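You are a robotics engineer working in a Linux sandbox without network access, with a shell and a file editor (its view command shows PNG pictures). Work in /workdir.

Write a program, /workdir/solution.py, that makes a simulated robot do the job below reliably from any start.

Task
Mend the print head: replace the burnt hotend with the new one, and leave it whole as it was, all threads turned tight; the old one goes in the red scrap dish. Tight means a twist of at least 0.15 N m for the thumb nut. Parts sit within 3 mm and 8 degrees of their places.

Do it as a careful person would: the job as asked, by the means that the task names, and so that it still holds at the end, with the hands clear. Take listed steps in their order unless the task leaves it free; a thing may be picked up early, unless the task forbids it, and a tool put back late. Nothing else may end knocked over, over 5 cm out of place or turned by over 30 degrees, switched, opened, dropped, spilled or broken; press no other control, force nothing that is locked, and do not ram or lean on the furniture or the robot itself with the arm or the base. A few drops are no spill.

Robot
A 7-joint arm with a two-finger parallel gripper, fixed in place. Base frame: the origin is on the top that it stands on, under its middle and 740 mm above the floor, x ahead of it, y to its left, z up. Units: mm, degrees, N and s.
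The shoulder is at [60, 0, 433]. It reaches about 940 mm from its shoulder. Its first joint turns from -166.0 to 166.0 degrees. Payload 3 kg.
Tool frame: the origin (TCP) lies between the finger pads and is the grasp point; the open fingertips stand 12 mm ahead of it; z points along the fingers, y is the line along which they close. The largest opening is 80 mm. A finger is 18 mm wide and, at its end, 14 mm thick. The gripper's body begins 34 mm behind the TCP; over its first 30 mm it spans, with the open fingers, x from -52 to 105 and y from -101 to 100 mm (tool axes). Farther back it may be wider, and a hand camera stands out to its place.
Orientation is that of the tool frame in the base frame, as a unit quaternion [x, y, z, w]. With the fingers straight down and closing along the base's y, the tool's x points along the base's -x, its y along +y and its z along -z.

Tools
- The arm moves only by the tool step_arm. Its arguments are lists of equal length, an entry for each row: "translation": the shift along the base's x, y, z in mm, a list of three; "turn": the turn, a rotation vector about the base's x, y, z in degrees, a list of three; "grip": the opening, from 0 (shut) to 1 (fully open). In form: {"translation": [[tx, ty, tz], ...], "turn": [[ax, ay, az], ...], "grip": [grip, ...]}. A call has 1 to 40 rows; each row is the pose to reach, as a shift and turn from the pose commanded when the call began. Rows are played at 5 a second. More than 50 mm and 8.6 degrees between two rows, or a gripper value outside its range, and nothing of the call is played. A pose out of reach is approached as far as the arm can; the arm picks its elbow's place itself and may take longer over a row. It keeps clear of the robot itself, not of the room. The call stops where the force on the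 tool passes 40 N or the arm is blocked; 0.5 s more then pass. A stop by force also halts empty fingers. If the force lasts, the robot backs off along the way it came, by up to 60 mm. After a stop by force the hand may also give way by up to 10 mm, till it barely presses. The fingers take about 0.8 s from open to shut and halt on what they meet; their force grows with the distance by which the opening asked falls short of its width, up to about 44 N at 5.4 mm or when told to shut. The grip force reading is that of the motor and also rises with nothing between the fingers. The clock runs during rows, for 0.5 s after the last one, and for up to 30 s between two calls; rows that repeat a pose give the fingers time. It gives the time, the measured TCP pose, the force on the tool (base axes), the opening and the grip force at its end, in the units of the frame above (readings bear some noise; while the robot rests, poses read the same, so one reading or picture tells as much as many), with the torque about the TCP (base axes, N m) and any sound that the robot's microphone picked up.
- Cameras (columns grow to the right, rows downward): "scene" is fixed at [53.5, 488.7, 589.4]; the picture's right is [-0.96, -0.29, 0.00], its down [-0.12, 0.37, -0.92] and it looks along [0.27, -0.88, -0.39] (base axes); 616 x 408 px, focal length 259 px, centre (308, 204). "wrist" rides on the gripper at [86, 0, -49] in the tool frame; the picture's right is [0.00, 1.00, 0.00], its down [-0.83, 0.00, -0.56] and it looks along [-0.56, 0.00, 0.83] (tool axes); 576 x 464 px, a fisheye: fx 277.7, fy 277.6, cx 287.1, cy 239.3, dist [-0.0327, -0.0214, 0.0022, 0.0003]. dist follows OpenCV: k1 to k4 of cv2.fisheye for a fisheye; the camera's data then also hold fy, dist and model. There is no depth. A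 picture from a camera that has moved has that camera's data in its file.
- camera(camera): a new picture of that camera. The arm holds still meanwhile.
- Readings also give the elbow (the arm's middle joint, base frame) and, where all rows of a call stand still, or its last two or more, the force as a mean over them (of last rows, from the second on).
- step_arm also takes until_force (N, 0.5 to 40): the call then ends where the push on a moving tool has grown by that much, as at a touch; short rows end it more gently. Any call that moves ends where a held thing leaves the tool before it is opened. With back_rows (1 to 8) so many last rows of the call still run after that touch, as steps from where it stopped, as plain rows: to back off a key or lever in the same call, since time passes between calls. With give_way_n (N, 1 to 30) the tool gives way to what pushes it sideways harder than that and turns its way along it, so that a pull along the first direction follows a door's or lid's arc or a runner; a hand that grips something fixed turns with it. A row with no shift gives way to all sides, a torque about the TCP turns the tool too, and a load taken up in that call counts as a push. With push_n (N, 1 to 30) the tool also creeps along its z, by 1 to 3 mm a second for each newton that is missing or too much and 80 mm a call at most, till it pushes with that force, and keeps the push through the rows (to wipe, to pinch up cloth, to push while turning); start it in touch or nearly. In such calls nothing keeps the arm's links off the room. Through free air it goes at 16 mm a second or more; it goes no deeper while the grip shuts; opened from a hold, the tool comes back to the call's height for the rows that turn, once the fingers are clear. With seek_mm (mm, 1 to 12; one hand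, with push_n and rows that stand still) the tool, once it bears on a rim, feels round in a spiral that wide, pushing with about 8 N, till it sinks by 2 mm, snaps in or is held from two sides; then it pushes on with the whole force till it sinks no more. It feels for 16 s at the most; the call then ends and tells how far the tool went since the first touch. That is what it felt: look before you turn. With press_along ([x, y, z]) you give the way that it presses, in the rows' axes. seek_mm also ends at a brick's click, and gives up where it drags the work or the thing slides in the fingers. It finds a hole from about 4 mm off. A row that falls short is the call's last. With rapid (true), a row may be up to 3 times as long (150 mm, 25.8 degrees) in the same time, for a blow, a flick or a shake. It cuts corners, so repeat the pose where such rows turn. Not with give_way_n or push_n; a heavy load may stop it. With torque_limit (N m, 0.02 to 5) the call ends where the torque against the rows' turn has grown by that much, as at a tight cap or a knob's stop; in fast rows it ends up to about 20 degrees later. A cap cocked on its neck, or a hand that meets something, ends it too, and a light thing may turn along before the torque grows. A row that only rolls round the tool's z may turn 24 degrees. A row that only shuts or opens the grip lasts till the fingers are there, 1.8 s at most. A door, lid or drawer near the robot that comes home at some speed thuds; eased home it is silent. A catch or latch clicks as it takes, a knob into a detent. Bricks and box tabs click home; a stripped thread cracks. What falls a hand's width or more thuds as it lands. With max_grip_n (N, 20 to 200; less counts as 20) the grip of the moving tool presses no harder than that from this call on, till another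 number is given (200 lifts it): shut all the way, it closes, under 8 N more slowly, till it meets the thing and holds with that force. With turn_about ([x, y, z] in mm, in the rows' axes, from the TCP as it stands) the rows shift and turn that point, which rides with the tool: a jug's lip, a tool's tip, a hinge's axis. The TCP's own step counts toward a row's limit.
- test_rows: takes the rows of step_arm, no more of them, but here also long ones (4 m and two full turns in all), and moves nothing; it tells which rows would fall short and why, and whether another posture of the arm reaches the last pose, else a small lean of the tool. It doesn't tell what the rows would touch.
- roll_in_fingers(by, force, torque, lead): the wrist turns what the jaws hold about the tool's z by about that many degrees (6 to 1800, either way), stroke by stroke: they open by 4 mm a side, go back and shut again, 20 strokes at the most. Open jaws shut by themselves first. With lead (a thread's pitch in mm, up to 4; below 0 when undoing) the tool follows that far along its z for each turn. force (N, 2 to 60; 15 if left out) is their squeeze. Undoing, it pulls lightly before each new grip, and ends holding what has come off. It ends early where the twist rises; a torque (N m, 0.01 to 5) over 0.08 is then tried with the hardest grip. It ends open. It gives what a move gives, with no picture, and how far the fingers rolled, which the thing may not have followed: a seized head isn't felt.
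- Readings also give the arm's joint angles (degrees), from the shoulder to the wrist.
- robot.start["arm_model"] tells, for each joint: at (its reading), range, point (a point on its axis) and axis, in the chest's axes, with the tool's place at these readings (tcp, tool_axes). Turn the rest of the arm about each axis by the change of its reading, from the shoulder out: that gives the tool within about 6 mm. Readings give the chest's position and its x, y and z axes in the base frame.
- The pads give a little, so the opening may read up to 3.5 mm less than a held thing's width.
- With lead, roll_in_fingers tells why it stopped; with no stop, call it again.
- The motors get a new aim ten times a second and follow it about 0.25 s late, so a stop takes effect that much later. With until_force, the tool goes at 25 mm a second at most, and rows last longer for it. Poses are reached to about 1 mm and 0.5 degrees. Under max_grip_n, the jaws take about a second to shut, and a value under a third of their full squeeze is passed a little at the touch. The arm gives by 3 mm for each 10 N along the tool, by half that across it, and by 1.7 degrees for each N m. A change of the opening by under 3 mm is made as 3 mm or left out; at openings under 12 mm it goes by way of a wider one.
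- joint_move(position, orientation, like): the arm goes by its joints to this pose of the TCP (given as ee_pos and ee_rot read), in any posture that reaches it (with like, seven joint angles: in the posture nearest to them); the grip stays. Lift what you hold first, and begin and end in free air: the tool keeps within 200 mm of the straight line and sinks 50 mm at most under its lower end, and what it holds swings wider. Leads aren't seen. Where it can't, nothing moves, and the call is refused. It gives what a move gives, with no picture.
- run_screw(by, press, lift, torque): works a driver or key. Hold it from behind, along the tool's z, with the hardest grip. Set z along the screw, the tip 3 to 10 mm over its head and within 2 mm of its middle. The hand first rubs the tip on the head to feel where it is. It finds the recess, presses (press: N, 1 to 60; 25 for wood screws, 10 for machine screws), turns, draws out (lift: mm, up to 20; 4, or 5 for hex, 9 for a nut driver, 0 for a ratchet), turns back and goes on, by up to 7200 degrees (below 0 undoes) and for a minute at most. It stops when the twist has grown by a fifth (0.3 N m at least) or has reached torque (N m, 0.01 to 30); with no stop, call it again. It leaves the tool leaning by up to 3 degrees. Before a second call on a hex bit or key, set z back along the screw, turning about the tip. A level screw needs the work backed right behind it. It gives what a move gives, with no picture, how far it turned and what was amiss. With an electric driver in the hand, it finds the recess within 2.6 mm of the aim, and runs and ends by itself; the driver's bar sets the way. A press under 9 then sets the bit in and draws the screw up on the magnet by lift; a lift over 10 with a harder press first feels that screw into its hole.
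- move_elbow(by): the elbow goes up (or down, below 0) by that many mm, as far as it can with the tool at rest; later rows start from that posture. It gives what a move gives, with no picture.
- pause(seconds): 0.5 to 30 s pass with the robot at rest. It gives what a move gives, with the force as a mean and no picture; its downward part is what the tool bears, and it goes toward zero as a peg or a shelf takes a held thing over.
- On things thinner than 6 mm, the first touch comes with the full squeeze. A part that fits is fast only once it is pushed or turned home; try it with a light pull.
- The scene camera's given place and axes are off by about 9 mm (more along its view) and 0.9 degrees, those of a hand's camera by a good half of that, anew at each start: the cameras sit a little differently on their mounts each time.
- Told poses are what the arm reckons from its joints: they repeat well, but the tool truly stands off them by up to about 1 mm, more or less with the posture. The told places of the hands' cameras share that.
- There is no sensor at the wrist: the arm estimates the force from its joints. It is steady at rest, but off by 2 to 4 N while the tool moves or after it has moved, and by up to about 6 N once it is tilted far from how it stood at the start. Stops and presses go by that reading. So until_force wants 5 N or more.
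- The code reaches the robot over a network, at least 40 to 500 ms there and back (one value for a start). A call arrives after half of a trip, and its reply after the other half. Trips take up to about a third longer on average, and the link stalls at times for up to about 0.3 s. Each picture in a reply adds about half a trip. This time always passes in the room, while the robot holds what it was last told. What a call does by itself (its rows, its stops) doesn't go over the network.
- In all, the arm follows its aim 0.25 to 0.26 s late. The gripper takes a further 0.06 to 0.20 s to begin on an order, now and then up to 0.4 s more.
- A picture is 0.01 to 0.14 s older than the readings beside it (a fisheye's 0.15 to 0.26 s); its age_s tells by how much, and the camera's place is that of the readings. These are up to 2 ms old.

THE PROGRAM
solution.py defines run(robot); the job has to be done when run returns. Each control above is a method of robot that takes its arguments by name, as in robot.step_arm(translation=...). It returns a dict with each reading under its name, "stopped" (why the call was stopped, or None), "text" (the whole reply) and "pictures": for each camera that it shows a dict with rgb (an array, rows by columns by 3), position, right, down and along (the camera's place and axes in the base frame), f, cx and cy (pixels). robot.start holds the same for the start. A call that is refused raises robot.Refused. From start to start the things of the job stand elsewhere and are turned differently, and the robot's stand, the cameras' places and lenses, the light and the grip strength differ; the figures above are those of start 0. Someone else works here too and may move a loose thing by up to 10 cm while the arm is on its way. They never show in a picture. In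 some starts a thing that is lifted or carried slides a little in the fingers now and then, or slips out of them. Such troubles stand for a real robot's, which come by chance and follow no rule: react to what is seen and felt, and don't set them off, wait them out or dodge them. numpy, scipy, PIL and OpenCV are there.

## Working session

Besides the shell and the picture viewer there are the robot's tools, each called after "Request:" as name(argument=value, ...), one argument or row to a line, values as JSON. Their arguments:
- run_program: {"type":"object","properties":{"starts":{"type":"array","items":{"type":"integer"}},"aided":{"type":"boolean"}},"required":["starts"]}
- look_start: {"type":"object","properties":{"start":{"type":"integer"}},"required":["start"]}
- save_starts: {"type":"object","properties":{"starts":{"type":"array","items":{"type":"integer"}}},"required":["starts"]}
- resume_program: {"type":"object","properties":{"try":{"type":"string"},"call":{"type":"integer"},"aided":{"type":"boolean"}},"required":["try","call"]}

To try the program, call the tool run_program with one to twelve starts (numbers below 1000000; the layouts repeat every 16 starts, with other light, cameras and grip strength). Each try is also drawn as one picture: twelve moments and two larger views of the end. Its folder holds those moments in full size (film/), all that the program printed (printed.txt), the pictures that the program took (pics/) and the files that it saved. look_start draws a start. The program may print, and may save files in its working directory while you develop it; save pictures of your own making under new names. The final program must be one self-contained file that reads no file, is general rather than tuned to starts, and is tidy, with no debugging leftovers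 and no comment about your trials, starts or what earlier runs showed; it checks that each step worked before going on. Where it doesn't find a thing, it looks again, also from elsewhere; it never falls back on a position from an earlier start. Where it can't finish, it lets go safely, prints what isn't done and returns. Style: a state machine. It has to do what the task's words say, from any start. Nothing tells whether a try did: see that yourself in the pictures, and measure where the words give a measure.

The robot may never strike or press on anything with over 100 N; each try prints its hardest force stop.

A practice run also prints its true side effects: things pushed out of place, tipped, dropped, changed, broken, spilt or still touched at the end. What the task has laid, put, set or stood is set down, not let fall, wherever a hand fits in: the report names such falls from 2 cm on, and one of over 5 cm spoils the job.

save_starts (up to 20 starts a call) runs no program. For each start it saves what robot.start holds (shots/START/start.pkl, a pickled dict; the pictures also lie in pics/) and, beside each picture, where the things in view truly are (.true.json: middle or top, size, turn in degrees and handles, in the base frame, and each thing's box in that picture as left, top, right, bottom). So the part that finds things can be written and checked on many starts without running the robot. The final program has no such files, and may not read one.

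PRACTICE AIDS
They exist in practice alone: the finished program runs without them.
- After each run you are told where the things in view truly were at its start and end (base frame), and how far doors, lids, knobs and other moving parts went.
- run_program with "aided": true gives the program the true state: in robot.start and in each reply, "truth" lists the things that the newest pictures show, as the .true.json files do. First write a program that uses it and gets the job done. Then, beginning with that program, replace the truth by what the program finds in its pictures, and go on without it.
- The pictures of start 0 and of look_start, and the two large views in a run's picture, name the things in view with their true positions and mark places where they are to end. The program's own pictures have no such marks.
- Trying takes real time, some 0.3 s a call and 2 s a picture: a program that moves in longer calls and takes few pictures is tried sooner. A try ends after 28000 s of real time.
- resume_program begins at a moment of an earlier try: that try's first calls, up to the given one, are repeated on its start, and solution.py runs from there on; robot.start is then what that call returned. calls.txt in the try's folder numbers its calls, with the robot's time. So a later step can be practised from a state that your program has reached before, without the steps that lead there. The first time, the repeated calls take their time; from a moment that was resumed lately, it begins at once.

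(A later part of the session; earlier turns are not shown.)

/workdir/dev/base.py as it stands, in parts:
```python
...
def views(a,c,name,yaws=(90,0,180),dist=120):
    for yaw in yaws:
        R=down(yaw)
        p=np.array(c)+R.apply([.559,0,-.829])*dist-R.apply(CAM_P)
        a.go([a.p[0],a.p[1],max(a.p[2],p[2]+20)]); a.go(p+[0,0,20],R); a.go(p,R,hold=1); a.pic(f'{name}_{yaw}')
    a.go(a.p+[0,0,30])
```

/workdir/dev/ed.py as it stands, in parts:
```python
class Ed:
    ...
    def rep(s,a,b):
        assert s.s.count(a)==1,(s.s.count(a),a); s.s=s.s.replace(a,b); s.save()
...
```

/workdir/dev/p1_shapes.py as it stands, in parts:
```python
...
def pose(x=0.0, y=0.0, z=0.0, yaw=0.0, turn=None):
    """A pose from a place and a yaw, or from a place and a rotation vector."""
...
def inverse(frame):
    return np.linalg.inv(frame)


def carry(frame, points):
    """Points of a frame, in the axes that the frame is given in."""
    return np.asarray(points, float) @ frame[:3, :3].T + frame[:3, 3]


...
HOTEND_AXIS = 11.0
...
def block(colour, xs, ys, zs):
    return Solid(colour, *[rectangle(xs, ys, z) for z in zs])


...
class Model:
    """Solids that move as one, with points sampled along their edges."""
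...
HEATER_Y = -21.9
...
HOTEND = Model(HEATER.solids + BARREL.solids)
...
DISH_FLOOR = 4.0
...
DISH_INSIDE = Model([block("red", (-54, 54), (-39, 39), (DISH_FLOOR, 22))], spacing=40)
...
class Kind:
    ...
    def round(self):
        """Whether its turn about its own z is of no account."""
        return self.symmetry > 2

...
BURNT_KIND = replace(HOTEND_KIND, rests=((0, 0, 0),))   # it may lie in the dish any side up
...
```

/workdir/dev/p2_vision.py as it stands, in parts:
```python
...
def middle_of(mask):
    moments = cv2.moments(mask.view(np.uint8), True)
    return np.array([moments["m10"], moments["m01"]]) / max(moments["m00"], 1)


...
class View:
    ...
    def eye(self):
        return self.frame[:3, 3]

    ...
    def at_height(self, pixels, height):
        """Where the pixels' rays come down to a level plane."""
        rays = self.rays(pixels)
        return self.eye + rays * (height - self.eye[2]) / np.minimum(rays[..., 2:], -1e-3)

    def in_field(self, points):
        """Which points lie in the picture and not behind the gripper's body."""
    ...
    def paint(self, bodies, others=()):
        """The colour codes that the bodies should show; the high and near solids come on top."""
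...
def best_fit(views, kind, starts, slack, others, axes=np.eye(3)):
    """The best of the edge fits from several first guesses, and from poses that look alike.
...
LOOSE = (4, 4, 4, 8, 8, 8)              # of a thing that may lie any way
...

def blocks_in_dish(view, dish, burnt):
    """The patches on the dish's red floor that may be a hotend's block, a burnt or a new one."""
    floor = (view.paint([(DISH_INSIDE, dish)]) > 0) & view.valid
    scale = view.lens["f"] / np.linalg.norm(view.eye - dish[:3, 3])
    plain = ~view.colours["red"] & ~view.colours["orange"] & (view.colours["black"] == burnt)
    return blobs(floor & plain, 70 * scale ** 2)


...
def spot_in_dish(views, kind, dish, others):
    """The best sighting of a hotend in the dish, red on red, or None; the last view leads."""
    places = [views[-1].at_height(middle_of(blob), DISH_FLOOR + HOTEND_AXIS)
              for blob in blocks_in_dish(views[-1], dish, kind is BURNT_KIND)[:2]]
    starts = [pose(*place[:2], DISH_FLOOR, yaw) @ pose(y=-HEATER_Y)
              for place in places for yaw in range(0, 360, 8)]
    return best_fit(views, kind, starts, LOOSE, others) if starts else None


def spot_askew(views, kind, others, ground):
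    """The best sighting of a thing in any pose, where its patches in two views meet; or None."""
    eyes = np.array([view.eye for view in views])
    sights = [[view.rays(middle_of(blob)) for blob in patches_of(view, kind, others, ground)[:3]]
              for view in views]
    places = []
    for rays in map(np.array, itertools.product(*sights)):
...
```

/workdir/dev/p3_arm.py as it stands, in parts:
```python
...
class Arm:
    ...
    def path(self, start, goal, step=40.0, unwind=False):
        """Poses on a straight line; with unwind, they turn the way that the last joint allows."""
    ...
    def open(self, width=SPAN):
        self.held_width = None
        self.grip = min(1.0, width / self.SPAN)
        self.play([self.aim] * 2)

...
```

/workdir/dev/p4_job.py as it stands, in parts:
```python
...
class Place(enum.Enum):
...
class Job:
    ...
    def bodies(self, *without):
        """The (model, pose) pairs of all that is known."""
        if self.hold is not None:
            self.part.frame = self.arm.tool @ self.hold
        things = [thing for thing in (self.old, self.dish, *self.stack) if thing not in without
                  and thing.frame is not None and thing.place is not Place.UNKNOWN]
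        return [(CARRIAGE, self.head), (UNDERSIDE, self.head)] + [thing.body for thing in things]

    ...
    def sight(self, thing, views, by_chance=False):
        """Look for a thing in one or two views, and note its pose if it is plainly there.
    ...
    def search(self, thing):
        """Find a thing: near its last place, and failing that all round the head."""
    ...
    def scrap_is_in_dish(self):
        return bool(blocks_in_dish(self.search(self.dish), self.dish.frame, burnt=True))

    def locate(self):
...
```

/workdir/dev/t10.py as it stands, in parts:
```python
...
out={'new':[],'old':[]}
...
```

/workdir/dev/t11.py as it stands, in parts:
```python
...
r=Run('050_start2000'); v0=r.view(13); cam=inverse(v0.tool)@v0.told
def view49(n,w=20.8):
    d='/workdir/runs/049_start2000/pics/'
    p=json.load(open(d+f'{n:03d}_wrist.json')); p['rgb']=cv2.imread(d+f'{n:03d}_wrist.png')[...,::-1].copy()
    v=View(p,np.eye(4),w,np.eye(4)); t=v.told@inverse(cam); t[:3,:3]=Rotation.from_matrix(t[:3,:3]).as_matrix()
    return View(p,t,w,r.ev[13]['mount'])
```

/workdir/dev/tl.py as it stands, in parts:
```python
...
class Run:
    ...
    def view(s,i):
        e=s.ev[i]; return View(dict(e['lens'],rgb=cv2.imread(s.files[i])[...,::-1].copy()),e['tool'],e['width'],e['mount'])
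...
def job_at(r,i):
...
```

```bash
cd /workdir/dev; sed -n 470,895p p4_job.py
```

```text
        tool = part.frame @ kind.grip
        if part is self.nut:
            tool = lifted_to(tool, self.NUT_HEIGHT)
        self.go(raised(tool, 30))
        self.reach_for(Grip(tool, kind.width, kind.width + 16))
        if part.seat is None and part is not self.old:
            view = arm.look()
            sighting = best_fit([view], kind, [part.frame], FIRM, self.bodies(part), tool[:3, :3])
            LOG.seat(self, sighting)  # dev
            part.seat = sighting.frame if sighting.sure else part.frame
        if part is self.nut:
            self.unscrew()
        self.hold = inverse(tool) @ part.frame
        arm.shut(kind.width)
        LOG.gripped(self)  # dev
        return State.LIFT

    def roll_nut(self, turns, height, torque):
        """Turn the nut clockwise, or back, in strokes about the middle of the wrist's range."""
        arm = self.arm
        tool = hand_down(*self.nut.seat[:2, 3], height, 0)
        arm.travel(arm.route(arm.aim, arm.with_roll(tool, -90 * np.sign(turns))))
        return arm.roll(360 * turns, self.PITCH * np.sign(turns), torque)

    def unscrew(self):
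        for done in range(0, 12, 2):
            if "come off" in self.roll_nut(-2, self.NUT_HEIGHT + min(done, 4) * self.PITCH, 0.6):
                return
        raise Trouble("it does not come off its thread")

    def plan_grip(self, part, bodies):
        """The best grip on a loose part that the hand has room for among the bodies, or None."""
        return cheapest(
            [(cost + self.effort(grip.tool), grip)
             for cost, grip in grips_on(part.kind, part.frame)],
            lambda grip: self.crowding([grip.tool @ pose(z=-back) for back in (0, 20, self.HOVER)],
                                       grip.opening, bodies),
            lambda grip: self.within_reach(grip.tool))

    def pick_up(self):
        """Find a loose part, look at it from close by until it stays put, and grip it."""
        arm, part = self.arm, self.part
        arm.open()
        self.search(part)
        settled = False
        for _ in range(5):
            before, grip = part.frame, self.plan_grip(part, self.bodies(part))
            if grip is None:
                return State.MAKE_ROOM
            self.go(grip.tool @ pose(z=-self.HOVER))
            if settled:
                break
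            if self.sight(part, [self.review(arm.look())]):
                settled = max(part.kind.misfit(before, part.frame)) < 8
            else:
                self.vain.append(grip.tool)
                self.search(part)
        else:
            raise Trouble("it looks different each time")
        self.vain.append(grip.tool)
        self.reach_for(grip)
        self.hold = inverse(arm.tool) @ part.frame
        arm.shut(grip.width)
        self.vain = []
        LOG.gripped(self)  # dev
        return State.LIFT

    def make_room(self):
        """Turn to a loose neighbour that is in the fingers' way, if moving that would help."""
        for other in self.loose_things():
            if (other is not self.dish and self.plan_grip(self.part, self.bodies(self.part, other))
                    and self.plan_grip(other, self.bodies(other))):
                self.part, self.purpose = other, State.PARK
                return State.PICK_UP
        return State.SHOVE

    def plan_shove(self):
        """The first and the last pose of the tool in the best stroke, or None."""
        model, frame, bodies = *self.part.body, self.bodies(self.part)

        def room(shift):
            moved = shifted(frame, shift + (0, 0, 3))
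            return min(self.ground.gap(carry(moved, model.corners)),
                       *[gap_of_bodies((model, moved), body, 70) for body in bodies], 70)

        def leeway(shift):
            middle = carry(frame, [model.middle]) + shift
            return min(self.ground.gap(middle), distance_to(middle, bodies))

        def crowding(stroke):
            approach = [stroke[0] @ pose(z=-back) for back in (0, 25, self.HOVER)]
            return self.crowding(approach + self.arm.path(*stroke, step=20)[::-1], 0, bodies)

        options, at_first, least = [], room(np.zeros(3)), min(leeway(0), 12) - 3
        for way in np.pad(ring(24), ((0, 0), (0, 1))) @ self.head[:3, :3].T:
            shifts = list(itertools.takewhile(lambda shift: leeway(shift) > least,
                                              [length * way for length in range(30, 151, 15)]))
            merits = [(room(shift) - at_first) / 5 - i / 4 for i, shift in enumerate(shifts)]
            if merits:
                push = shifts[np.argmax(merits)] + 5 * way
                for cost, start in pushes_on(model, frame, way):
                    stroke = start, shifted(start, push)
                    options.append((cost - max(merits) + self.effort(start), stroke))
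        return cheapest(options, crowding, lambda stroke: self.within_reach(*stroke))

    def shove(self):
        """Push a part that is hemmed in out into the open, with the shut fingertips."""
        arm, part = self.arm, self.part
        stroke = self.plan_shove()
        if stroke is None:
            part.place = Place.UNKNOWN
            raise Trouble("the fingers have no room to get at it")
        start, end = stroke
        LOG.note("shove", LOG.rel(self.head, part.frame), LOG.rel(self.head, start), (end - start)[:3, 3] @ self.head[:3, :3])  # dev
        self.vain.append(start)
        self.go(start @ pose(z=-self.HOVER))
        self.reach_for(Grip(start, 0, 0))
        arm.touches(end, 10, step=5)
        part.frame, part.place = shifted(part.frame, (arm.tool - start)[:3, 3]), Place.UNKNOWN
        raise Trouble("it was hemmed in, and has been pushed")

    def lift(self):
        """Draw the part back, slowly till it is free, and take it up."""
        arm = self.arm
        self.part.place = Place.HAND
        self.laid &= self.part is not self.old
        arm.move(arm.aim @ pose(z=-20), step=4)
        arm.move(self.aloft(arm.aim), step=25)
        return self.purpose

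    # -------- states: putting a part down

    def plan_set_down(self, spots, level, bodies, cost_of):
        """The best tool pose for standing the part on one of some (cost, place) spots, or None."""
        kind, opening = self.part.kind, min(self.arm.width + 12, Arm.SPAN)
        options = []
        for tilt, yaw in itertools.product(TILTS, range(0, 360, 15)):
            tool = hand_down(0, 0, 0, bearing(self.head[:3, 0]) + yaw) @ pose(turn=(0, tilt, 0))
            middle = carry(tool @ self.hold, kind.model.middle)
            bottom = min(lowest(kind.model, tool @ self.hold),
                         lowest(finger_model(round(opening)), tool) - 2.1)
            tool = shifted(tool, (-middle[0], -middle[1], level - bottom))
            if lowest(PALM, tool) > level + 4:
                options += [(cost + self.effort(at) + cost_of(at @ self.hold), at)
                            for cost, at in ((cost, shifted(tool, (*xy, 0))) for cost, xy in spots)]

        def crowding(tool):
            body = kind.model, raised(tool @ self.hold, 4)
            if min(gap_of_bodies(body, other) for other in bodies) < 3:
                return np.inf
            return self.crowding([tool, raised(tool, 30)], opening, bodies)

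        tool = cheapest(options, crowding, self.within_reach)
        if tool is not None:
            self.vain.append(tool)
        return tool

    def set_down(self, tool, leeway):
        """Lower the part till it stands, at most that much higher than planned, and let go."""
        arm = self.arm
        self.go(raised(tool, 20))
        if not arm.touches(raised(tool, -10), 6, step=2) or arm.tool[2, 3] > tool[2, 3] + leeway:
            raise Trouble("it has not come down where it should")
        LOG.down(self, tool)  # dev
        self.vain = []
        self.let_go()

    def let_go(self):
        arm = self.arm
        self.part.frame, self.part.place, self.hold = arm.tool @ self.hold, Place.UNKNOWN, None
        arm.open(arm.width + 12)
        arm.move(arm.aim @ pose(z=-30), step=10)

    def abandon(self):
        """Lower the part onto whatever is below it, and let go there."""
        self.arm.touches(raised(self.arm.aim, -self.arm.aim[2, 3]), 6, step=4)
        self.let_go()

    def park(self):
        """Stand the part on bare table in front of the head, as upright as the hold allows."""
        arm, kind = self.arm, self.part.kind
        places = [carry(self.head, (x, y, 0)) for x in range(-300, 301, 50)
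                  for y in range(-280, -79, 40) if np.hypot(x, y) > 155]
        places = [place for place in places if 380 < np.hypot(*(place - arm.shoulder)[:2]) < 720]
        places.sort(key=lambda place: np.linalg.norm(place - self.head[:3, 3]))

        def cost_of(frame):
            upright = pose(*frame[:3, 3], bearing(frame[:3, 0]))
            return kind.awkwardness(frame) / 5 + min(arm.strain(upright @ kind.grip), 2) + 0.3 * (
                gap_between(upright, self.head)[1] / 90 if not kind.round else 0)

        for _ in range(8):
            bodies = self.bodies(self.part)
            free = [place for place in places if self.ground.room(place) > 50
                    and distance_to([place + (0, 0, 10)], bodies) > 65][:6]
            spots = [(i / 10, place[:2]) for i, place in enumerate(free)]
            tool = self.plan_set_down(spots, 0, bodies, cost_of)
            if tool is None:
                places = [place for place in places if not any(place is tried for tried in free)]
                continue
            place = carry(tool @ self.hold, kind.model.middle) * (1, 1, 0)
            view, hold = self.look_down_at(place, tool, 0), self.hold
            self.note_hold(view)
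            self.review(view)
            if not is_bare(view, place, [(kind.model, view.tool @ self.hold)]):
                places = [other for other in places if np.linalg.norm(other - place) > 55]
            elif (max(kind.misfit(self.hold, hold)) < 6
                  and self.clearance(tool, arm.width + 12, self.bodies(self.part)) > 0):
                self.set_down(tool, 30)
                self.part.place = Place.TABLE
                return State.CHOOSE
        raise Trouble("there is no bare place for it")

    def discard(self):
        """Lay the burnt hotend in the dish, once that is seen from right above."""
        for _ in range(6):
            before = self.dish.frame
            spots = [(np.hypot(x, y) / 40, carry(before, (x, y, 0))[:2])
                     for x in (-36, -18, 0, 18, 36) for y in (-22, -11, 0, 11, 22)]
            tool = self.plan_set_down(spots, DISH_FLOOR, self.bodies(self.old),
                                      lambda frame: abs(frame[2, 1]) * 5)
            if tool is None:
                self.search(self.dish)
                continue
            view, hold = self.look_down_at(before[:3, 3], tool, 115), self.hold
            self.note_hold(view)
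            if not self.sight(self.dish, [view]):
                self.search(self.dish)
            elif max(*gap_between(before, self.dish.frame), *gap_between(hold, self.hold)) < 6:
                self.set_down(tool, 14)
                self.laid = True
                return State.LOCATE
        raise Trouble("there is no way to lay it in the dish")

    # -------- states: building up

    def insert(self):
        """Bring the part to its seat; one held badly or the wrong way round is taken anew."""
        part, kind = self.part, self.part.kind
        seat = self.head @ kind.seat if part.seat is None else part.seat
        usual = inverse(kind.grip)
        if kind.round or self.setbacks[part] > self.PATIENCE / 2:
            self.hold = kind.twin_nearest(self.hold, usual)
        if (gap_between(self.hold, usual)[1] < 45 and kind.misfit(self.hold, usual)[1] < 12
                and self.note_hold(self.look_from(self.aloft(seat @ kind.grip)))):
            distance, angle = kind.misfit(self.hold, usual)
            if distance < 3.5 and angle < 6:
                return self.seat_part(seat @ inverse(self.hold))
        raise Trouble("it has to be taken anew")

    def seat_part(self, goal):
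        part = self.part
        {self.new: self.seat_hotend, self.clamp: self.seat_clamp,
         self.nut: self.start_nut, self.duct: self.seat_duct}[part](goal)
        LOG.seated(self, goal)  # dev
        if part is self.nut:
            return State.TIGHTEN
        self.let_go()
        return State.VERIFY

    def height_over(self, goal):
        return self.arm.tool[2, 3] - goal[2, 3]

    def lower_past(self, rim, depth, goals):
        """Try the goals in turn till the part sinks past a rim that high over its seat."""
        arm = self.arm
        for goal in goals:
            arm.settle(raised(goal, rim + 2.5))
            arm.touches(raised(arm.aim, -depth - 4), 7, step=1)
            LOG.tried(self, goal)  # dev
            if self.height_over(goal) < rim - depth / 2:
                return shifted(goal, (arm.tool - goal)[:3, 3] * (1, 1, 0))
        raise Trouble("it does not go in")

    def seat_hotend(self, goal):
        """Feel for the rib with the hotend's neck, centre the neck on it and lower it."""
        arm, along = self.arm, self.head[:3, 1]
        for step in (0, 1, -1, 2, -2, 3, -3, 4, -4):
            start = shifted(goal, 0.7 * step * along)
            arm.settle(raised(start, 8))
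            arm.move(raised(arm.aim, -4.8), step=1, until_force=15)
            LOG.tried(self, start)  # dev
            if self.height_over(goal) > 4.8:
                continue
            middle, walls = arm.aim, []
            for side in (1, -1, 1):
                arm.move(shifted(middle, 2.5 * side * along), step=0.7)
                walls.append((arm.tool - start)[:3, 3] @ along)
            LOG.walls(self, start, walls)  # dev
            arm.move(shifted(middle, np.mean(walls[1:]) * along), step=1)
            if walls[2] - walls[1] < 2.2:
                arm.touches(raised(arm.aim, -5), 12, step=1)
                if self.height_over(goal) < 1.5:
                    return
        raise Trouble("its neck does not find the rib")

    def seat_clamp(self, goal):
        """Thread the clamp on the stud, then swing it about that till the pin goes in."""
        goal = self.lower_past(15.3, 3, [shifted(goal, shift) for shift in spiral(1.1, 13)])
        stud = carry(self.head, NUT_KIND.seat[:3, 3])
        goal = self.lower_past(6.6, 3, [nudged(goal, np.array([0, 0, 0, 0, 0, turn]), stud)
                                        for turn in (0, -2, 2, -4, 4)])
        self.arm.touches(raised(goal, -4), 10, step=1)
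        if self.height_over(goal) > 1.5:
            raise Trouble("it does not go all the way down")

    def start_nut(self, goal):
        """Press the nut on the stud and turn it a little, till the thread holds a light pull."""
        arm = self.arm
        for shift in spiral(1.2, 7):
            arm.settle(raised(shifted(goal, shift), 10))
            arm.touches(raised(arm.aim, -9), 7, step=1)
            LOG.tried(self, goal)  # dev
            arm.move(raised(arm.tool, -1.5))
            axis = (arm.aim @ self.hold)[:3, 3]
            arm.move(nudged(arm.aim, np.array([0, 0, -0.3, 0, 0, -120]), axis))
            if arm.resists_pull(3.5):
                arm.move(arm.tool)
                return
            arm.move(raised(arm.aim, 5))
        raise Trouble("its thread does not take")

    def seat_duct(self, goal):
        """Lower the duct between its guides and press it till it snaps home."""
        arm = self.arm
        goal = self.lower_past(3.8, 2.4, [shifted(goal, shift) for shift in spiral(0.9, 13)])
        rest = arm.tool
        for depth in (8, 11, 14):
            press = raised(rest, -depth)
            arm.play(arm.path(arm.aim, press, 1.5) + [press])
            LOG.note("press", self.height_over(rest), self.height_over(goal), arm.force)  # dev
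            if arm.resists_pull(2.5):
                arm.play(arm.path(arm.aim, press, 1.5) + [press])
                LOG.note("press", self.height_over(rest), self.height_over(goal), arm.force)  # dev
                arm.move(raised(arm.tool, -0.5), step=2)
                return
        raise Trouble("it does not snap home")

    def tighten(self):
        """Run the nut down till the twist rises twice in a row, then give it a last firm turn."""
        self.nut.frame, self.nut.place, self.hold = self.nut.seat, Place.UNKNOWN, None
        self.arm.open(self.arm.width + 12)
        tight = 0
        for _ in range(12):
            ended = self.roll_nut(1, self.NUT_HEIGHT + 0.5, 0.25)
            tight = tight + 1 if "rose to the torque" in ended else 0
            if tight == 2:
                self.roll_nut(0.25, self.NUT_HEIGHT + 0.5, 0.5)
                return State.VERIFY
        raise Trouble("it does not get tight")

    # -------- states: checking

    def head_views(self):
        self.go(lifted_to(self.arm.aim, self.CRUISE))
        self.arm.open()
        return [self.look_from(self.over_head(*place))
                for place in ((0, 10, 118, 90), (15, 0, 118, 10))]

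    def check_seat(self, part, views):
        """Measure a part on the head, and note whether it sits right."""
        seat = self.head @ part.kind.seat
        sighting = fit_near(views, part.kind, seat, self.bodies(part), LOOSE)
        distance, angle = part.kind.misfit(sighting.frame, seat)
        LOG.checked(self, part, sighting)  # dev
        if not (sighting.sure and distance < 2.2 and angle < 5):
            part.place = Place.UNKNOWN
            raise Trouble(f"the {part.name} does not sit right")
        part.place, part.frame = Place.SEAT, part.kind.twin_nearest(sighting.frame, seat)

    def verify(self):
        self.check_seat(self.part, self.head_views())
        return State.CHOOSE

    def inspect(self):
        """See once more that all is in its place, and take the hand away."""
        if not self.scrap_is_in_dish():
            self.old.place = Place.UNKNOWN
            raise Trouble("the burnt hotend is not in the dish")
        views = self.head_views()
        for part in (self.clamp, self.nut, self.duct):
            self.check_seat(part, views)
        self.go(self.over_head(0, -90, 240, 90))
        print("Done: the head is whole with the new hotend, and the burnt one is in the dish.")
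        return State.END

    # -------- states: when something has gone wrong

    def recover(self):
        """Get clear. A part that is still held is put down; one that is not is looked for."""
        arm = self.arm
        if self.ground is None:
            return State.FIND_HEAD
        if arm.held_width and self.failed not in (State.LIFT, State.RECOVER):
            self.lift()
            return State.PARK
        if arm.held_width:
            self.abandon()
        elif self.hold is not None:
            part, height = self.part, min(arm.tool[2, 3], 40)
            self.let_go()
            part.frame = raised(part.frame, height - part.frame[2, 3])
            LOG.dropped(self)  # dev
        else:
            arm.move(arm.aim @ pose(z=-30), step=10)
        return State.CHOOSE

    def give_up(self):
        """Put down what is held, take the hand away, and say what is left undone."""
        arm = self.arm
        for step in (self.lift, self.park, self.abandon):
            with contextlib.suppress(*self.faults):
                if arm.held_width:
                    step()
        with contextlib.suppress(*self.faults):
            if not arm.held_width:
                arm.open(arm.width + 12)
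            arm.move(lifted_to(arm.aim, 240))
        for thing in (self.old, *self.stack):
            if thing.place is not (Place.DISH if thing is self.old else Place.SEAT):
                print(f"Not done: the {thing.name} is {thing.place.value}.")
        return State.END


def run(robot):
    Job(robot).run()
```

```bash
cd /workdir/dev; cat t14.py; echo ------; cat t15.py; echo -----; cat t11.py; echo ----; sed -n 290,312p p1_shapes.py; sed -n 312,368p p2_vision.py
```

```text
exec(open('/workdir/dev/t11.py').read())
j=job_at(r,14); oth=r.bodies(14,'burnt hotend')
dish0=r.ev[14]['things']['scrap dish'][0]
fs=sorted(int(os.path.basename(f)[:3]) for f in glob.glob('/workdir/runs/049_start2000/pics/*_wrist.png'))
WIDE=Model([block("red",(-61,61),(-46,46),(4,22))],spacing=40); NARROW=DISH_INSIDE
for f in fs:
    v=view49(f,80); P=np.array([888,180,10.])
    if f<130 or not(v.in_field(P[None])[0] and np.linalg.norm(v.eye-P)<330) or 200<f<345: continue
    j.dish.frame=dish0; j.old.place=Place.UNKNOWN
    if not j.sight(j.dish,[v]): print(f,'no dish'); continue
    o=j.bodies(j.old); out=[]
    for DISH_INSIDE in (NARROW,WIDE):
        b=blocks_in_dish(v,j.dish.frame,True); s=spot_in_dish([v],BURNT_KIND,j.dish.frame,o)
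        out.append((len(b),None if s is None else (carry(inverse(j.dish.frame)@s.frame,HOTEND.middle).round().tolist(),round(float(s.support),2),round(float(s.agreement),2),bool(s.sure))))
    print(f,v.eye.round(),out,flush=True)
------
exec(open('/workdir/dev/tl.py').read())
WIDE=Model([block("red",(-61,61),(-46,46),(4,22))],spacing=40); NARROW=DISH_INSIDE
part=int(sys.argv[1])
for d in sorted(glob.glob('/workdir/runs/04[238]_*')+glob.glob('/workdir/runs/050*'))[part::2]:
    if not os.path.exists(d+'/saves.pkl'): continue
    r=Run(os.path.basename(d)); idx=[i for i,e in enumerate(r.ev) if e['state']=='discard']
    if not idx: continue
    last=idx[-1]; dish=r.ev[min(last+1,len(r.ev)-1)]['things']['scrap dish'][0]; mount=r.ev[last]['mount']; n=0
    for i,e in enumerate(r.ev[:last+1]):
        if e['state']=='find_head': continue
        v=r.view(i); v.frame=v.told@mount
        if not v.shows_well((DISH,dish),[]): continue
        s=best_fit([v],DISH_KIND,[dish],LEVEL,[])
        if not s.sure: continue
        out=[]
        for DISH_INSIDE in (NARROW,WIDE):
            b=blocks_in_dish(v,s.frame,True); g=spot_in_dish([v],BURNT_KIND,s.frame,[(DISH,s.frame)])
            out.append((len(b),None if g is None else (carry(inverse(s.frame)@g.frame,HOTEND.middle).round().tolist(),round(float(g.support),2),round(float(g.agreement),2),bool(g.sure))))
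        print(os.path.basename(d),i,e['state'],out,flush=True)
-----
exec(open('/workdir/dev/tl.py').read())
import json
r=Run('050_start2000'); v0=r.view(13); cam=inverse(v0.tool)@v0.told
def view49(n,w=20.8):
    d='/workdir/runs/049_start2000/pics/'
    p=json.load(open(d+f'{n:03d}_wrist.json')); p['rgb']=cv2.imread(d+f'{n:03d}_wrist.png')[...,::-1].copy()
    v=View(p,np.eye(4),w,np.eye(4)); t=v.told@inverse(cam); t[:3,:3]=Rotation.from_matrix(t[:3,:3]).as_matrix()
    return View(p,t,w,r.ev[13]['mount'])
----
     post("yellow", 0, 0, 5.6, (18.95, 18.96)),
     post("black", 0, 0, 2.4, (-0.01, 0)), post("black", 0, 0, 2.4, (18.96, 18.97))], spacing=0.7)

DUCT = Model(
    [block("orange", (-20.4, -16.9), (-15.1, 15.1), (0, 30.2)),
     block("orange", (16.9, 20.4), (-15.1, 15.1), (0, 30.2)),
     block("orange", (-20.4, 20.4), (-15.1, 15.1), (30.2, 32.8)),
     block("black", (-15, 15), (-15, 15), (32.8, 41.9)),
     post("white", 0, 0, 4.1, (41.9, 41.92))], spacing=1.2)

DISH_FLOOR = 4.0
DISH = Model(
    [block("red", (-63, 63), (-48, 48), (0, DISH_FLOOR))]
    + [block("red", np.multiply(side, xs), np.multiply(side, ys), (4, 28)) for side in (-1, 1)
       for xs, ys in (((61, 69), (-50, 50)), ((-65, 65), (46, 54)))], spacing=4)
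DISH_INSIDE = Model([block("red", (-54, 54), (-39, 39), (DISH_FLOOR, 22))], spacing=40)


@dataclass(frozen=True, eq=False)
class Kind:
    """What is known beforehand about a kind of thing; all is given in its own frame."""

    model: Model
    best, best_score = None, 0.4
    for blob in blobs(view.colours["yellow"], 30):
        nut = view.at_height(middle_of(blob), NUT_KIND.seat[2, 3] + NUT.middle[2])
        if np.linalg.norm(nut - view.eye) > 700:
            continue
        for yaw in range(0, 360, 6):
            head = pose(*nut[:2], 0, yaw) @ pose(*-NUT_KIND.seat[:2, 3])
            painted = view.paint(whole_head(head))
            shares = [share(view.colours[colour], painted == COLOURS.index(colour))
                      for colour in ("yellow", "blue", "orange", "black")]
            around = grown(painted > 0, 16) & ~grown(painted > 0, 6) & view.valid
            score = np.prod(shares) ** 0.25 * min(1, share(view.colours["table"], around) / 0.5)
            if score > best_score:
                best, best_score = head, score
    return best


def agreement(views, kind, frame, others):
    """How well the colours in the views agree with a thing in a pose, from 0 to 1.

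    In front of another body of its colour, they tell neither for it nor against it.
    """
    code = COLOURS.index(kind.colour)
    alike = [body for body in others if any(solid.code == code for solid in body[0].solids)]
    hits = faults = 0
    for view in views:
        painted, seen = view.paint([(kind.model, frame)], others), view.colours[kind.colour]
        body = (painted > 0) & (painted < OTHER) & view.valid
        expected = (painted == code) & view.valid
        missing = expected & ~seen
        stray = seen & grown(body, 25) & ~expected & ~grown(painted == code + OTHER, 4)
        backed = view.paint(alike) == code if alike else False
        moot = 0.45 * np.count_nonzero(expected & seen & backed)
        hits += np.count_nonzero(expected & seen) - moot
        dark, bare = view.colours["black"], body & ~expected & view.colours["table"]
        faults += (np.count_nonzero(missing) - 0.7 * np.count_nonzero(missing & dark)
                   + np.count_nonzero(stray) + moot
                   + 0.5 * np.count_nonzero(bare & ~dark if kind is BURNT_KIND else bare))
    return hits / max(hits + faults, 60)


def climb(views, kind, frame, steps, others, axes=np.eye(3)):
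    """Move a pose along the axes, and turn it about them, while the colours agree better."""
    score = agreement(views, kind, frame, others)
    moves = [sign * row for row in np.diag(steps) if row.any() for sign in (1, -1)]
    for scale in (1, 1, 0.5, 0.5, 0.25, 0.25):
        for move in moves:
            step = scale * np.concatenate([axes @ move[:3], axes @ move[3:]])
            for _ in range(6):
                moved = nudged(frame, step, carry(frame, kind.model.middle))
                moved_score = agreement(views, kind, moved, others)
                if moved_score <= score + 1e-3:
                    break
                frame, score = moved, moved_score
    return frame
```

```bash
cd /workdir/dev; cat ed.py; cat > x2.py <<'EOF'
from ed import Ed
e=Ed('p1_shapes.py')
e.rep('''DISH_INSIDE = Model([block("red", (-54, 54), (-39, 39), (DISH_FLOOR, 22))], spacing=40)
''','''DISH_INSIDE = Model([block("red", (-61, 61), (-46, 46), (DISH_FLOOR, 22))], spacing=40)
DISH_MIDDLE = Model([block("red", (-54, 54), (-39, 39), (DISH_FLOOR, 22))], spacing=40)
''')
e=Ed('p2_vision.py')
e.rep('''def blocks_in_dish(view, dish, burnt):
    """The patches on the dish's red floor that may be a hotend's block, a burnt or a new one."""
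    floor = (view.paint([(DISH_INSIDE, dish)]) > 0) & view.valid
''','''def blocks_in_dish(view, dish, burnt, space=DISH_MIDDLE):
    """The patches on the dish's red floor that may be a hotend's block, a burnt or a new one."""
    floor = (view.paint([(space, dish)]) > 0) & view.valid
''')
e.rep('''    """The best sighting of a hotend in the dish, red on red, or None; the last view leads."""
    places = [views[-1].at_height(middle_of(blob), DISH_FLOOR + HOTEND_AXIS)
              for blob in blocks_in_dish(views[-1], dish, kind is BURNT_KIND)[:2]]
    starts = [pose(*place[:2], DISH_FLOOR, yaw) @ pose(y=-HEATER_Y)
              for place in places for yaw in range(0, 360, 8)]
    return best_fit(views, kind, starts, LOOSE, others) if starts else None
''','''    """The best sighting of a hotend in the dish, red on red, or None; the last view leads.

    Along the walls, where shade may pass for its block, its edges have to bear it out.
    """
    for space, least_support in ((DISH_MIDDLE, 0), (DISH_INSIDE, 0.3)):
        places = [views[-1].at_height(middle_of(blob), DISH_FLOOR + HOTEND_AXIS)
                  for blob in blocks_in_dish(views[-1], dish, kind is BURNT_KIND, space)[:2]]
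        starts = [pose(*place[:2], DISH_FLOOR, yaw) @ pose(y=-HEATER_Y)
                  for place in places for yaw in range(0, 360, 8)]
        if starts:
            sighting = best_fit(views, kind, starts, LOOSE, others)
            return sighting if sighting.support >= least_support else None
    return None
''')
e=Ed('p4_job.py')
e.rep('''        return bool(blocks_in_dish(self.search(self.dish), self.dish.frame, burnt=True))
''','''        view, dish = self.search(self.dish), self.dish.frame
        if blocks_in_dish(view, dish, burnt=True):
            return True
        sighting = spot_in_dish([view], BURNT_KIND, dish, self.bodies(self.old))
        return sighting is not None and (
            np.abs(carry(inverse(dish) @ sighting.frame, HOTEND.middle)) < (61, 48, 24)).all()
''')
EOF
python x2.py; python build.py; python lint.py; cat tl.py | head -60
```

```text
class Ed:
    def __init__(s,f): s.f='/workdir/dev/'+f; s.s=open(s.f).read()
    def rep(s,a,b):
        assert s.s.count(a)==1,(s.s.count(a),a); s.s=s.s.replace(a,b); s.save()
    def span(s,a,b,new):
        i=s.s.index(a); assert s.s.count(a)==1,a; j=s.s.index(b,i+1); s.s=s.s[:i]+new+s.s[j:]; s.save()
    def save(s): open(s.f,'w').write(s.s)
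2221 lines
unused import numpy
unused local rel s
unused local trouble job
unused local down t
unused local walls start
attrs only stored {'truth'}
undefined set()
2222 lines [(100, 18), (105, 17), (110, 17)]
921 161     LOG.note("firm", LOG.rel(expected, firm.frame), firm.support, firm.agreement, "moved", LOG.rel(expected, moved.frame), moved.support, moved.agreement)  # dev
1110 55         self.force = np.array(reply["ft_force"])  # dev
1113 36         LOG.call(self, reply)  # dev
1120 41         LOG.picture(self, picture)  # dev
1246 69         LOG.note("pull", self.tool[2, 3] - before, self.force)  # dev
1444 41             LOG.state(self, state)  # dev
1452 55                 state = LOG.trouble(self, state)  # dev
1595 58         LOG.sighting(thing, lying, askew, sighting)  # dev
1613 79                 LOG.note("reviewed", thing.name, left, thing.place.name)  # dev
1640 45         LOG.held(self, view, sighting)  # dev
1674 39         LOG.head(self, supports)  # dev
1753 43             LOG.seat(self, sighting)  # dev
1759 32         LOG.gripped(self)  # dev
1809 32         LOG.gripped(self)  # dev
1858 133         LOG.note("shove", LOG.rel(self.head, part.frame), LOG.rel(self.head, start), (end - start)[:3, 3] @ self.head[:3, :3])  # dev
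1908 35         LOG.down(self, tool)  # dev
1999 37         LOG.seated(self, goal)  # dev
2014 40             LOG.tried(self, goal)  # dev
2026 41             LOG.tried(self, start)  # dev
2033 48             LOG.walls(self, start, walls)  # dev
2057 40             LOG.tried(self, goal)  # dev
2075 95             LOG.note("press", self.height_over(rest), self.height_over(goal), arm.force)  # dev
2078 99                 LOG.note("press", self.height_over(rest), self.height_over(goal), arm.force)  # dev
2109 48         LOG.checked(self, part, sighting)  # dev
2147 36             LOG.dropped(self)  # dev
2176 130         s.pk = pickle; s.events = []; s.saves = {}; s.n = 0; s.job = None; s.calls = 0; s.truth = None; s.clock = 0; s.file = None
2188 245         s.out("        .", s.calls - 1, s.clock, carry(inverse(h), arm.tool[:3, 3]).round(1), "yaw", round(tilt_and_yaw(inverse(h) @ arm.tool)[1]), "J3", arm.joints[2], "J7", arm.joints[6], "F", arm.force, "w", arm.width, arm.stopped[:90], *snd)
2193 186         s.events.append(dict(lens=d, tool=arm.tool, width=arm.width, mount=arm.mount, call=s.calls - 1, head=s.job.head, hold=s.job.hold, part=s.job.part and s.job.part.name, state=s.st,
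2194 126                              things={t.name: (t.frame, t.place.name, t.seat) for t in (s.job.old, s.job.dish, *s.job.stack)}))
2197 123         s.job = job; s.st = st.value; s.out(st.value, job.part.name if job.part else "", "call", s.calls - 1, "t", s.clock)
2199 207             s.saves[s.calls - 1] = dict(head=job.head, mount=job.arm.mount, votes=job.ground.votes.astype(np.int16), things={t.name: (t.frame, t.place.name, t.seat) for t in (job.old, job.dish, *job.stack)})
2205 122         d = lambda g: (s.rel(s.job.head, g.frame), g.support, g.agreement, "" if g.sure else "UNSURE") if g else ("NONE",)
2206 123         s.note("sight", t.name, *d(g), *(("askew won; lying", *d(l)) if g is a and a else ("| askew", *d(a)) if a else ()))
2207 210     def held(s, job, v, g): s.note("held", job.part.name, s.rel(v.tool @ job.hold, g.frame), "vs usual", s.rel(v.tool @ inverse(job.part.kind.grip), g.frame), g.support, g.agreement, "" if g.sure else "UNSURE")
2208 126     def head(s, job, sup): s.note("head", s.rel(np.eye(4), job.head), "mount", s.rel(np.eye(4), job.arm.mount), np.array(sup))
2209 138     def seat(s, job, g): s.note("seat", job.part.name, s.rel(job.part.frame, g.frame), g.support, g.agreement, "" if g.sure else "UNSURE")
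2210 135     def gripped(s, job): s.note("gripped", job.part.name, s.rel(job.part.frame, job.arm.tool @ job.hold), job.arm.width, job.arm.force)
2215 152     def seated(s, job, goal): s.note("seated", job.part.name, s.where(job), "from goal", s.rel(goal @ job.hold, job.arm.tool @ job.hold), job.arm.force)
2216 162     def tried(s, job, goal): s.note("tried", s.rel(job.head @ job.part.kind.seat, goal @ job.hold)[[0, 1, 2, 5]], "->", s.where(job)[[0, 1, 2, 5]], job.arm.force)
2218 148     def checked(s, job, p, g): s.note("checked", p.name, s.rel(job.head @ p.kind.seat, g.frame), g.support, g.agreement, "" if g.sure else "UNSURE")
2221 11 LOG = Log()
import sys,glob,pickle,re,time
sys.path.insert(0,'/workdir/dev')
exec(''.join(open(f'/workdir/dev/{f}').read() for f in sorted(glob.glob('p[1234]_*.py',root_dir='/workdir/dev'))))
exec(open('/workdir/dev/log.py').read()); LOG.out=lambda *a:None
from vw import load,save,grid
np.set_printoptions(precision=2,suppress=True,linewidth=200)
def mk(p,mount=np.eye(4),w=None):
    t=np.eye(4); t[:3,:3]=Rotation.from_quat(p['ee_rot']).as_matrix(); t[:3,3]=p['ee_pos']
    return View(p,t,w or p.get('width') or 80,mount)
def sdir(s): return f'/workdir/runs/{"009" if s<8 else "010"}_start{s}'
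def true(p,n):
    for k in p['truth']:
        if k['name']==n: return k
def rel(f,t):
    d=inverse(f)@t; return np.round(np.r_[d[:3,3],turn_between(np.eye(4),d)],2)
def overlay(v,bodies,c=None,half=90,s=4,extra=()):
    c=v.project(carry(bodies[0][1],bodies[0][0].middle) if c is None else c)
    M=np.array([[s,0,(half-c[0])*s],[0,s,(half-c[1])*s]]); im=cv2.warpAffine(v.lens['rgb'],M,(2*half*s,2*half*s),flags=cv2.INTER_CUBIC)
    im=(255*(im/255.)**.7).astype(np.uint8)
    P=match_edges(v,list(bodies),list(extra),2)[0]
    for a,b in (v.project(P)-c+half)*s: cv2.circle(im,(int(round(a)),int(round(b))),1,(0,255,0),-1)
    return im
import os
KINDS={'burnt hotend':BURNT_KIND,'new hotend':HOTEND_KIND,'clamp':CLAMP_KIND,'thumb nut':NUT_KIND,'fan duct':DUCT_KIND,'scrap dish':DISH_KIND}
class Run:
    def __init__(s,name):
        s.d=glob.glob(f'/workdir/runs/{name}*')[0] if not os.path.isdir(f'/workdir/runs/{name}') else f'/workdir/runs/{name}'; s.ev=load(s.d+'/events.pkl')
        s.files=sorted(glob.glob(s.d+'/pics/*_wrist.png'),key=lambda f:int(os.path.basename(f).split('_')[0]))[-len(s.ev):]
    def view(s,i):
        e=s.ev[i]; return View(dict(e['lens'],rgb=cv2.imread(s.files[i])[...,::-1].copy()),e['tool'],e['width'],e['mount'])
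    def bodies(s,i,without=None):
        e=s.ev[i]; return [(CARRIAGE,e['head']),(UNDERSIDE,e['head'])]+[(KINDS[n].model,t[0]) for n,t in e['things'].items() if n!=without and t[0] is not None]
    def list(s):
        for i,e in enumerate(s.ev): print(i,e['call'],os.path.basename(s.files[i]),e['state'],e['part'],e['width'])
class Fake:
    start=load(glob.glob('/workdir/shots/*/start.pkl')[0])
    class Refused(Exception): pass
    def test_rows(**k): return {'text':''}
def job_at(r,i):
    LOG.call=lambda *a:None
    j=Job(Fake); e=r.ev[i]; j.head=e['head']; j.arm.tool=j.arm.aim=e['tool']; j.arm.width=e['width']; j.hold=e['hold']; j.arm.mount=e['mount']
    for t in (j.old,j.dish,*j.stack):
        t.frame,p,t.seat=e['things'][t.name]; t.place=Place[p]
        if t.name==e['part']: j.part=t
    j.ground=Ground(j.head[:3,3])
    for k,q in enumerate(r.ev[:i+1]):
        if q['state']=='measure_head':
            v=r.view(k); v.frame=v.told@e['mount']; j.ground.add(v,r.bodies(min(m for m,z in enumerate(r.ev) if z['state']=='take_off')))
    LOG.job=j
    return j
def crop(v,P,half=50,s=4,g=.8):
    c=v.project(P); M=np.array([[s,0,(half-c[0])*s],[0,s,(half-c[1])*s]]); im=cv2.warpAffine(v.lens['rgb'],M,(2*half*s,2*half*s),flags=cv2.INTER_CUBIC)
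    return (255*(im/255.)**g).astype(np.uint8)
def maskim(v):
    im=(v.lens['rgb']*0.25).astype(np.uint8)
    for k,c in dict(table=(110,90,60),black=(0,0,90),red=(255,0,0),orange=(255,150,0),yellow=(255,255,0),blue=(0,160,255)).items(): im[v.colours[k]]=c
    return im
def cropim(im,c,half=50,s=4):
    M=np.array([[s,0,(half-c[0])*s],[0,s,(half-c[1])*s]],float); return cv2.warpAffine(im,M,(int(2*half*s),int(2*half*s)),flags=cv2.INTER_NEAREST)
```

```bash
cd /workdir/dev; cat > t16.py <<'EOF'
exec(open('/workdir/dev/t11.py').read())
j=job_at(r,14)
dish0=r.ev[14]['things']['scrap dish'][0]
fs=sorted(int(os.path.basename(f)[:3]) for f in glob.glob('/workdir/runs/049_start2000/pics/*_wrist.png'))
for f in fs:
    v=view49(f,80); P=np.array([888,180,10.])
    if f<130 or not(v.in_field(P[None])[0] and np.linalg.norm(v.eye-P)<330) or 200<f<345: continue
    j.dish.frame=dish0; j.old.place=Place.UNKNOWN
    if not j.sight(j.dish,[v]): print(f,'no dish'); continue
    j.search=lambda t: v
    print(f,v.eye.round(),j.scrap_is_in_dish(),flush=True)
EOF
timeout 500 python t16.py
```

```text
135 [909. 183. 225.] True
139 [887. 163. 186.] True
142 [887. 162. 296.] True
159 [835. 174. 295.] True
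187 [907. 183. 225.] True
190 [862. 140. 186.] True
193 [860. 140. 297.] True
350 [874. 153. 186.] True
364 [907. 181. 225.] True
367 [892. 123. 185.] True
370 [892. 124. 296.] True
386 [835. 175. 296.] True
409 [765. 174. 296.] True
427 [907. 179. 225.] True
430 [898. 124. 184.] True
434 [897. 125. 295.] True
449 [835. 174. 295.] True
501 [907. 180. 225.] True
505 [897. 124. 185.] True
508 [897. 124. 295.] True
523 [835. 174. 295.] True
549 [897. 120. 186.] True
554 [907. 180. 226.] True
557 [897. 121. 185.] True
561 [897. 120. 296.] True
576 [835. 174. 295.] True
602 [897. 121. 185.] True
```

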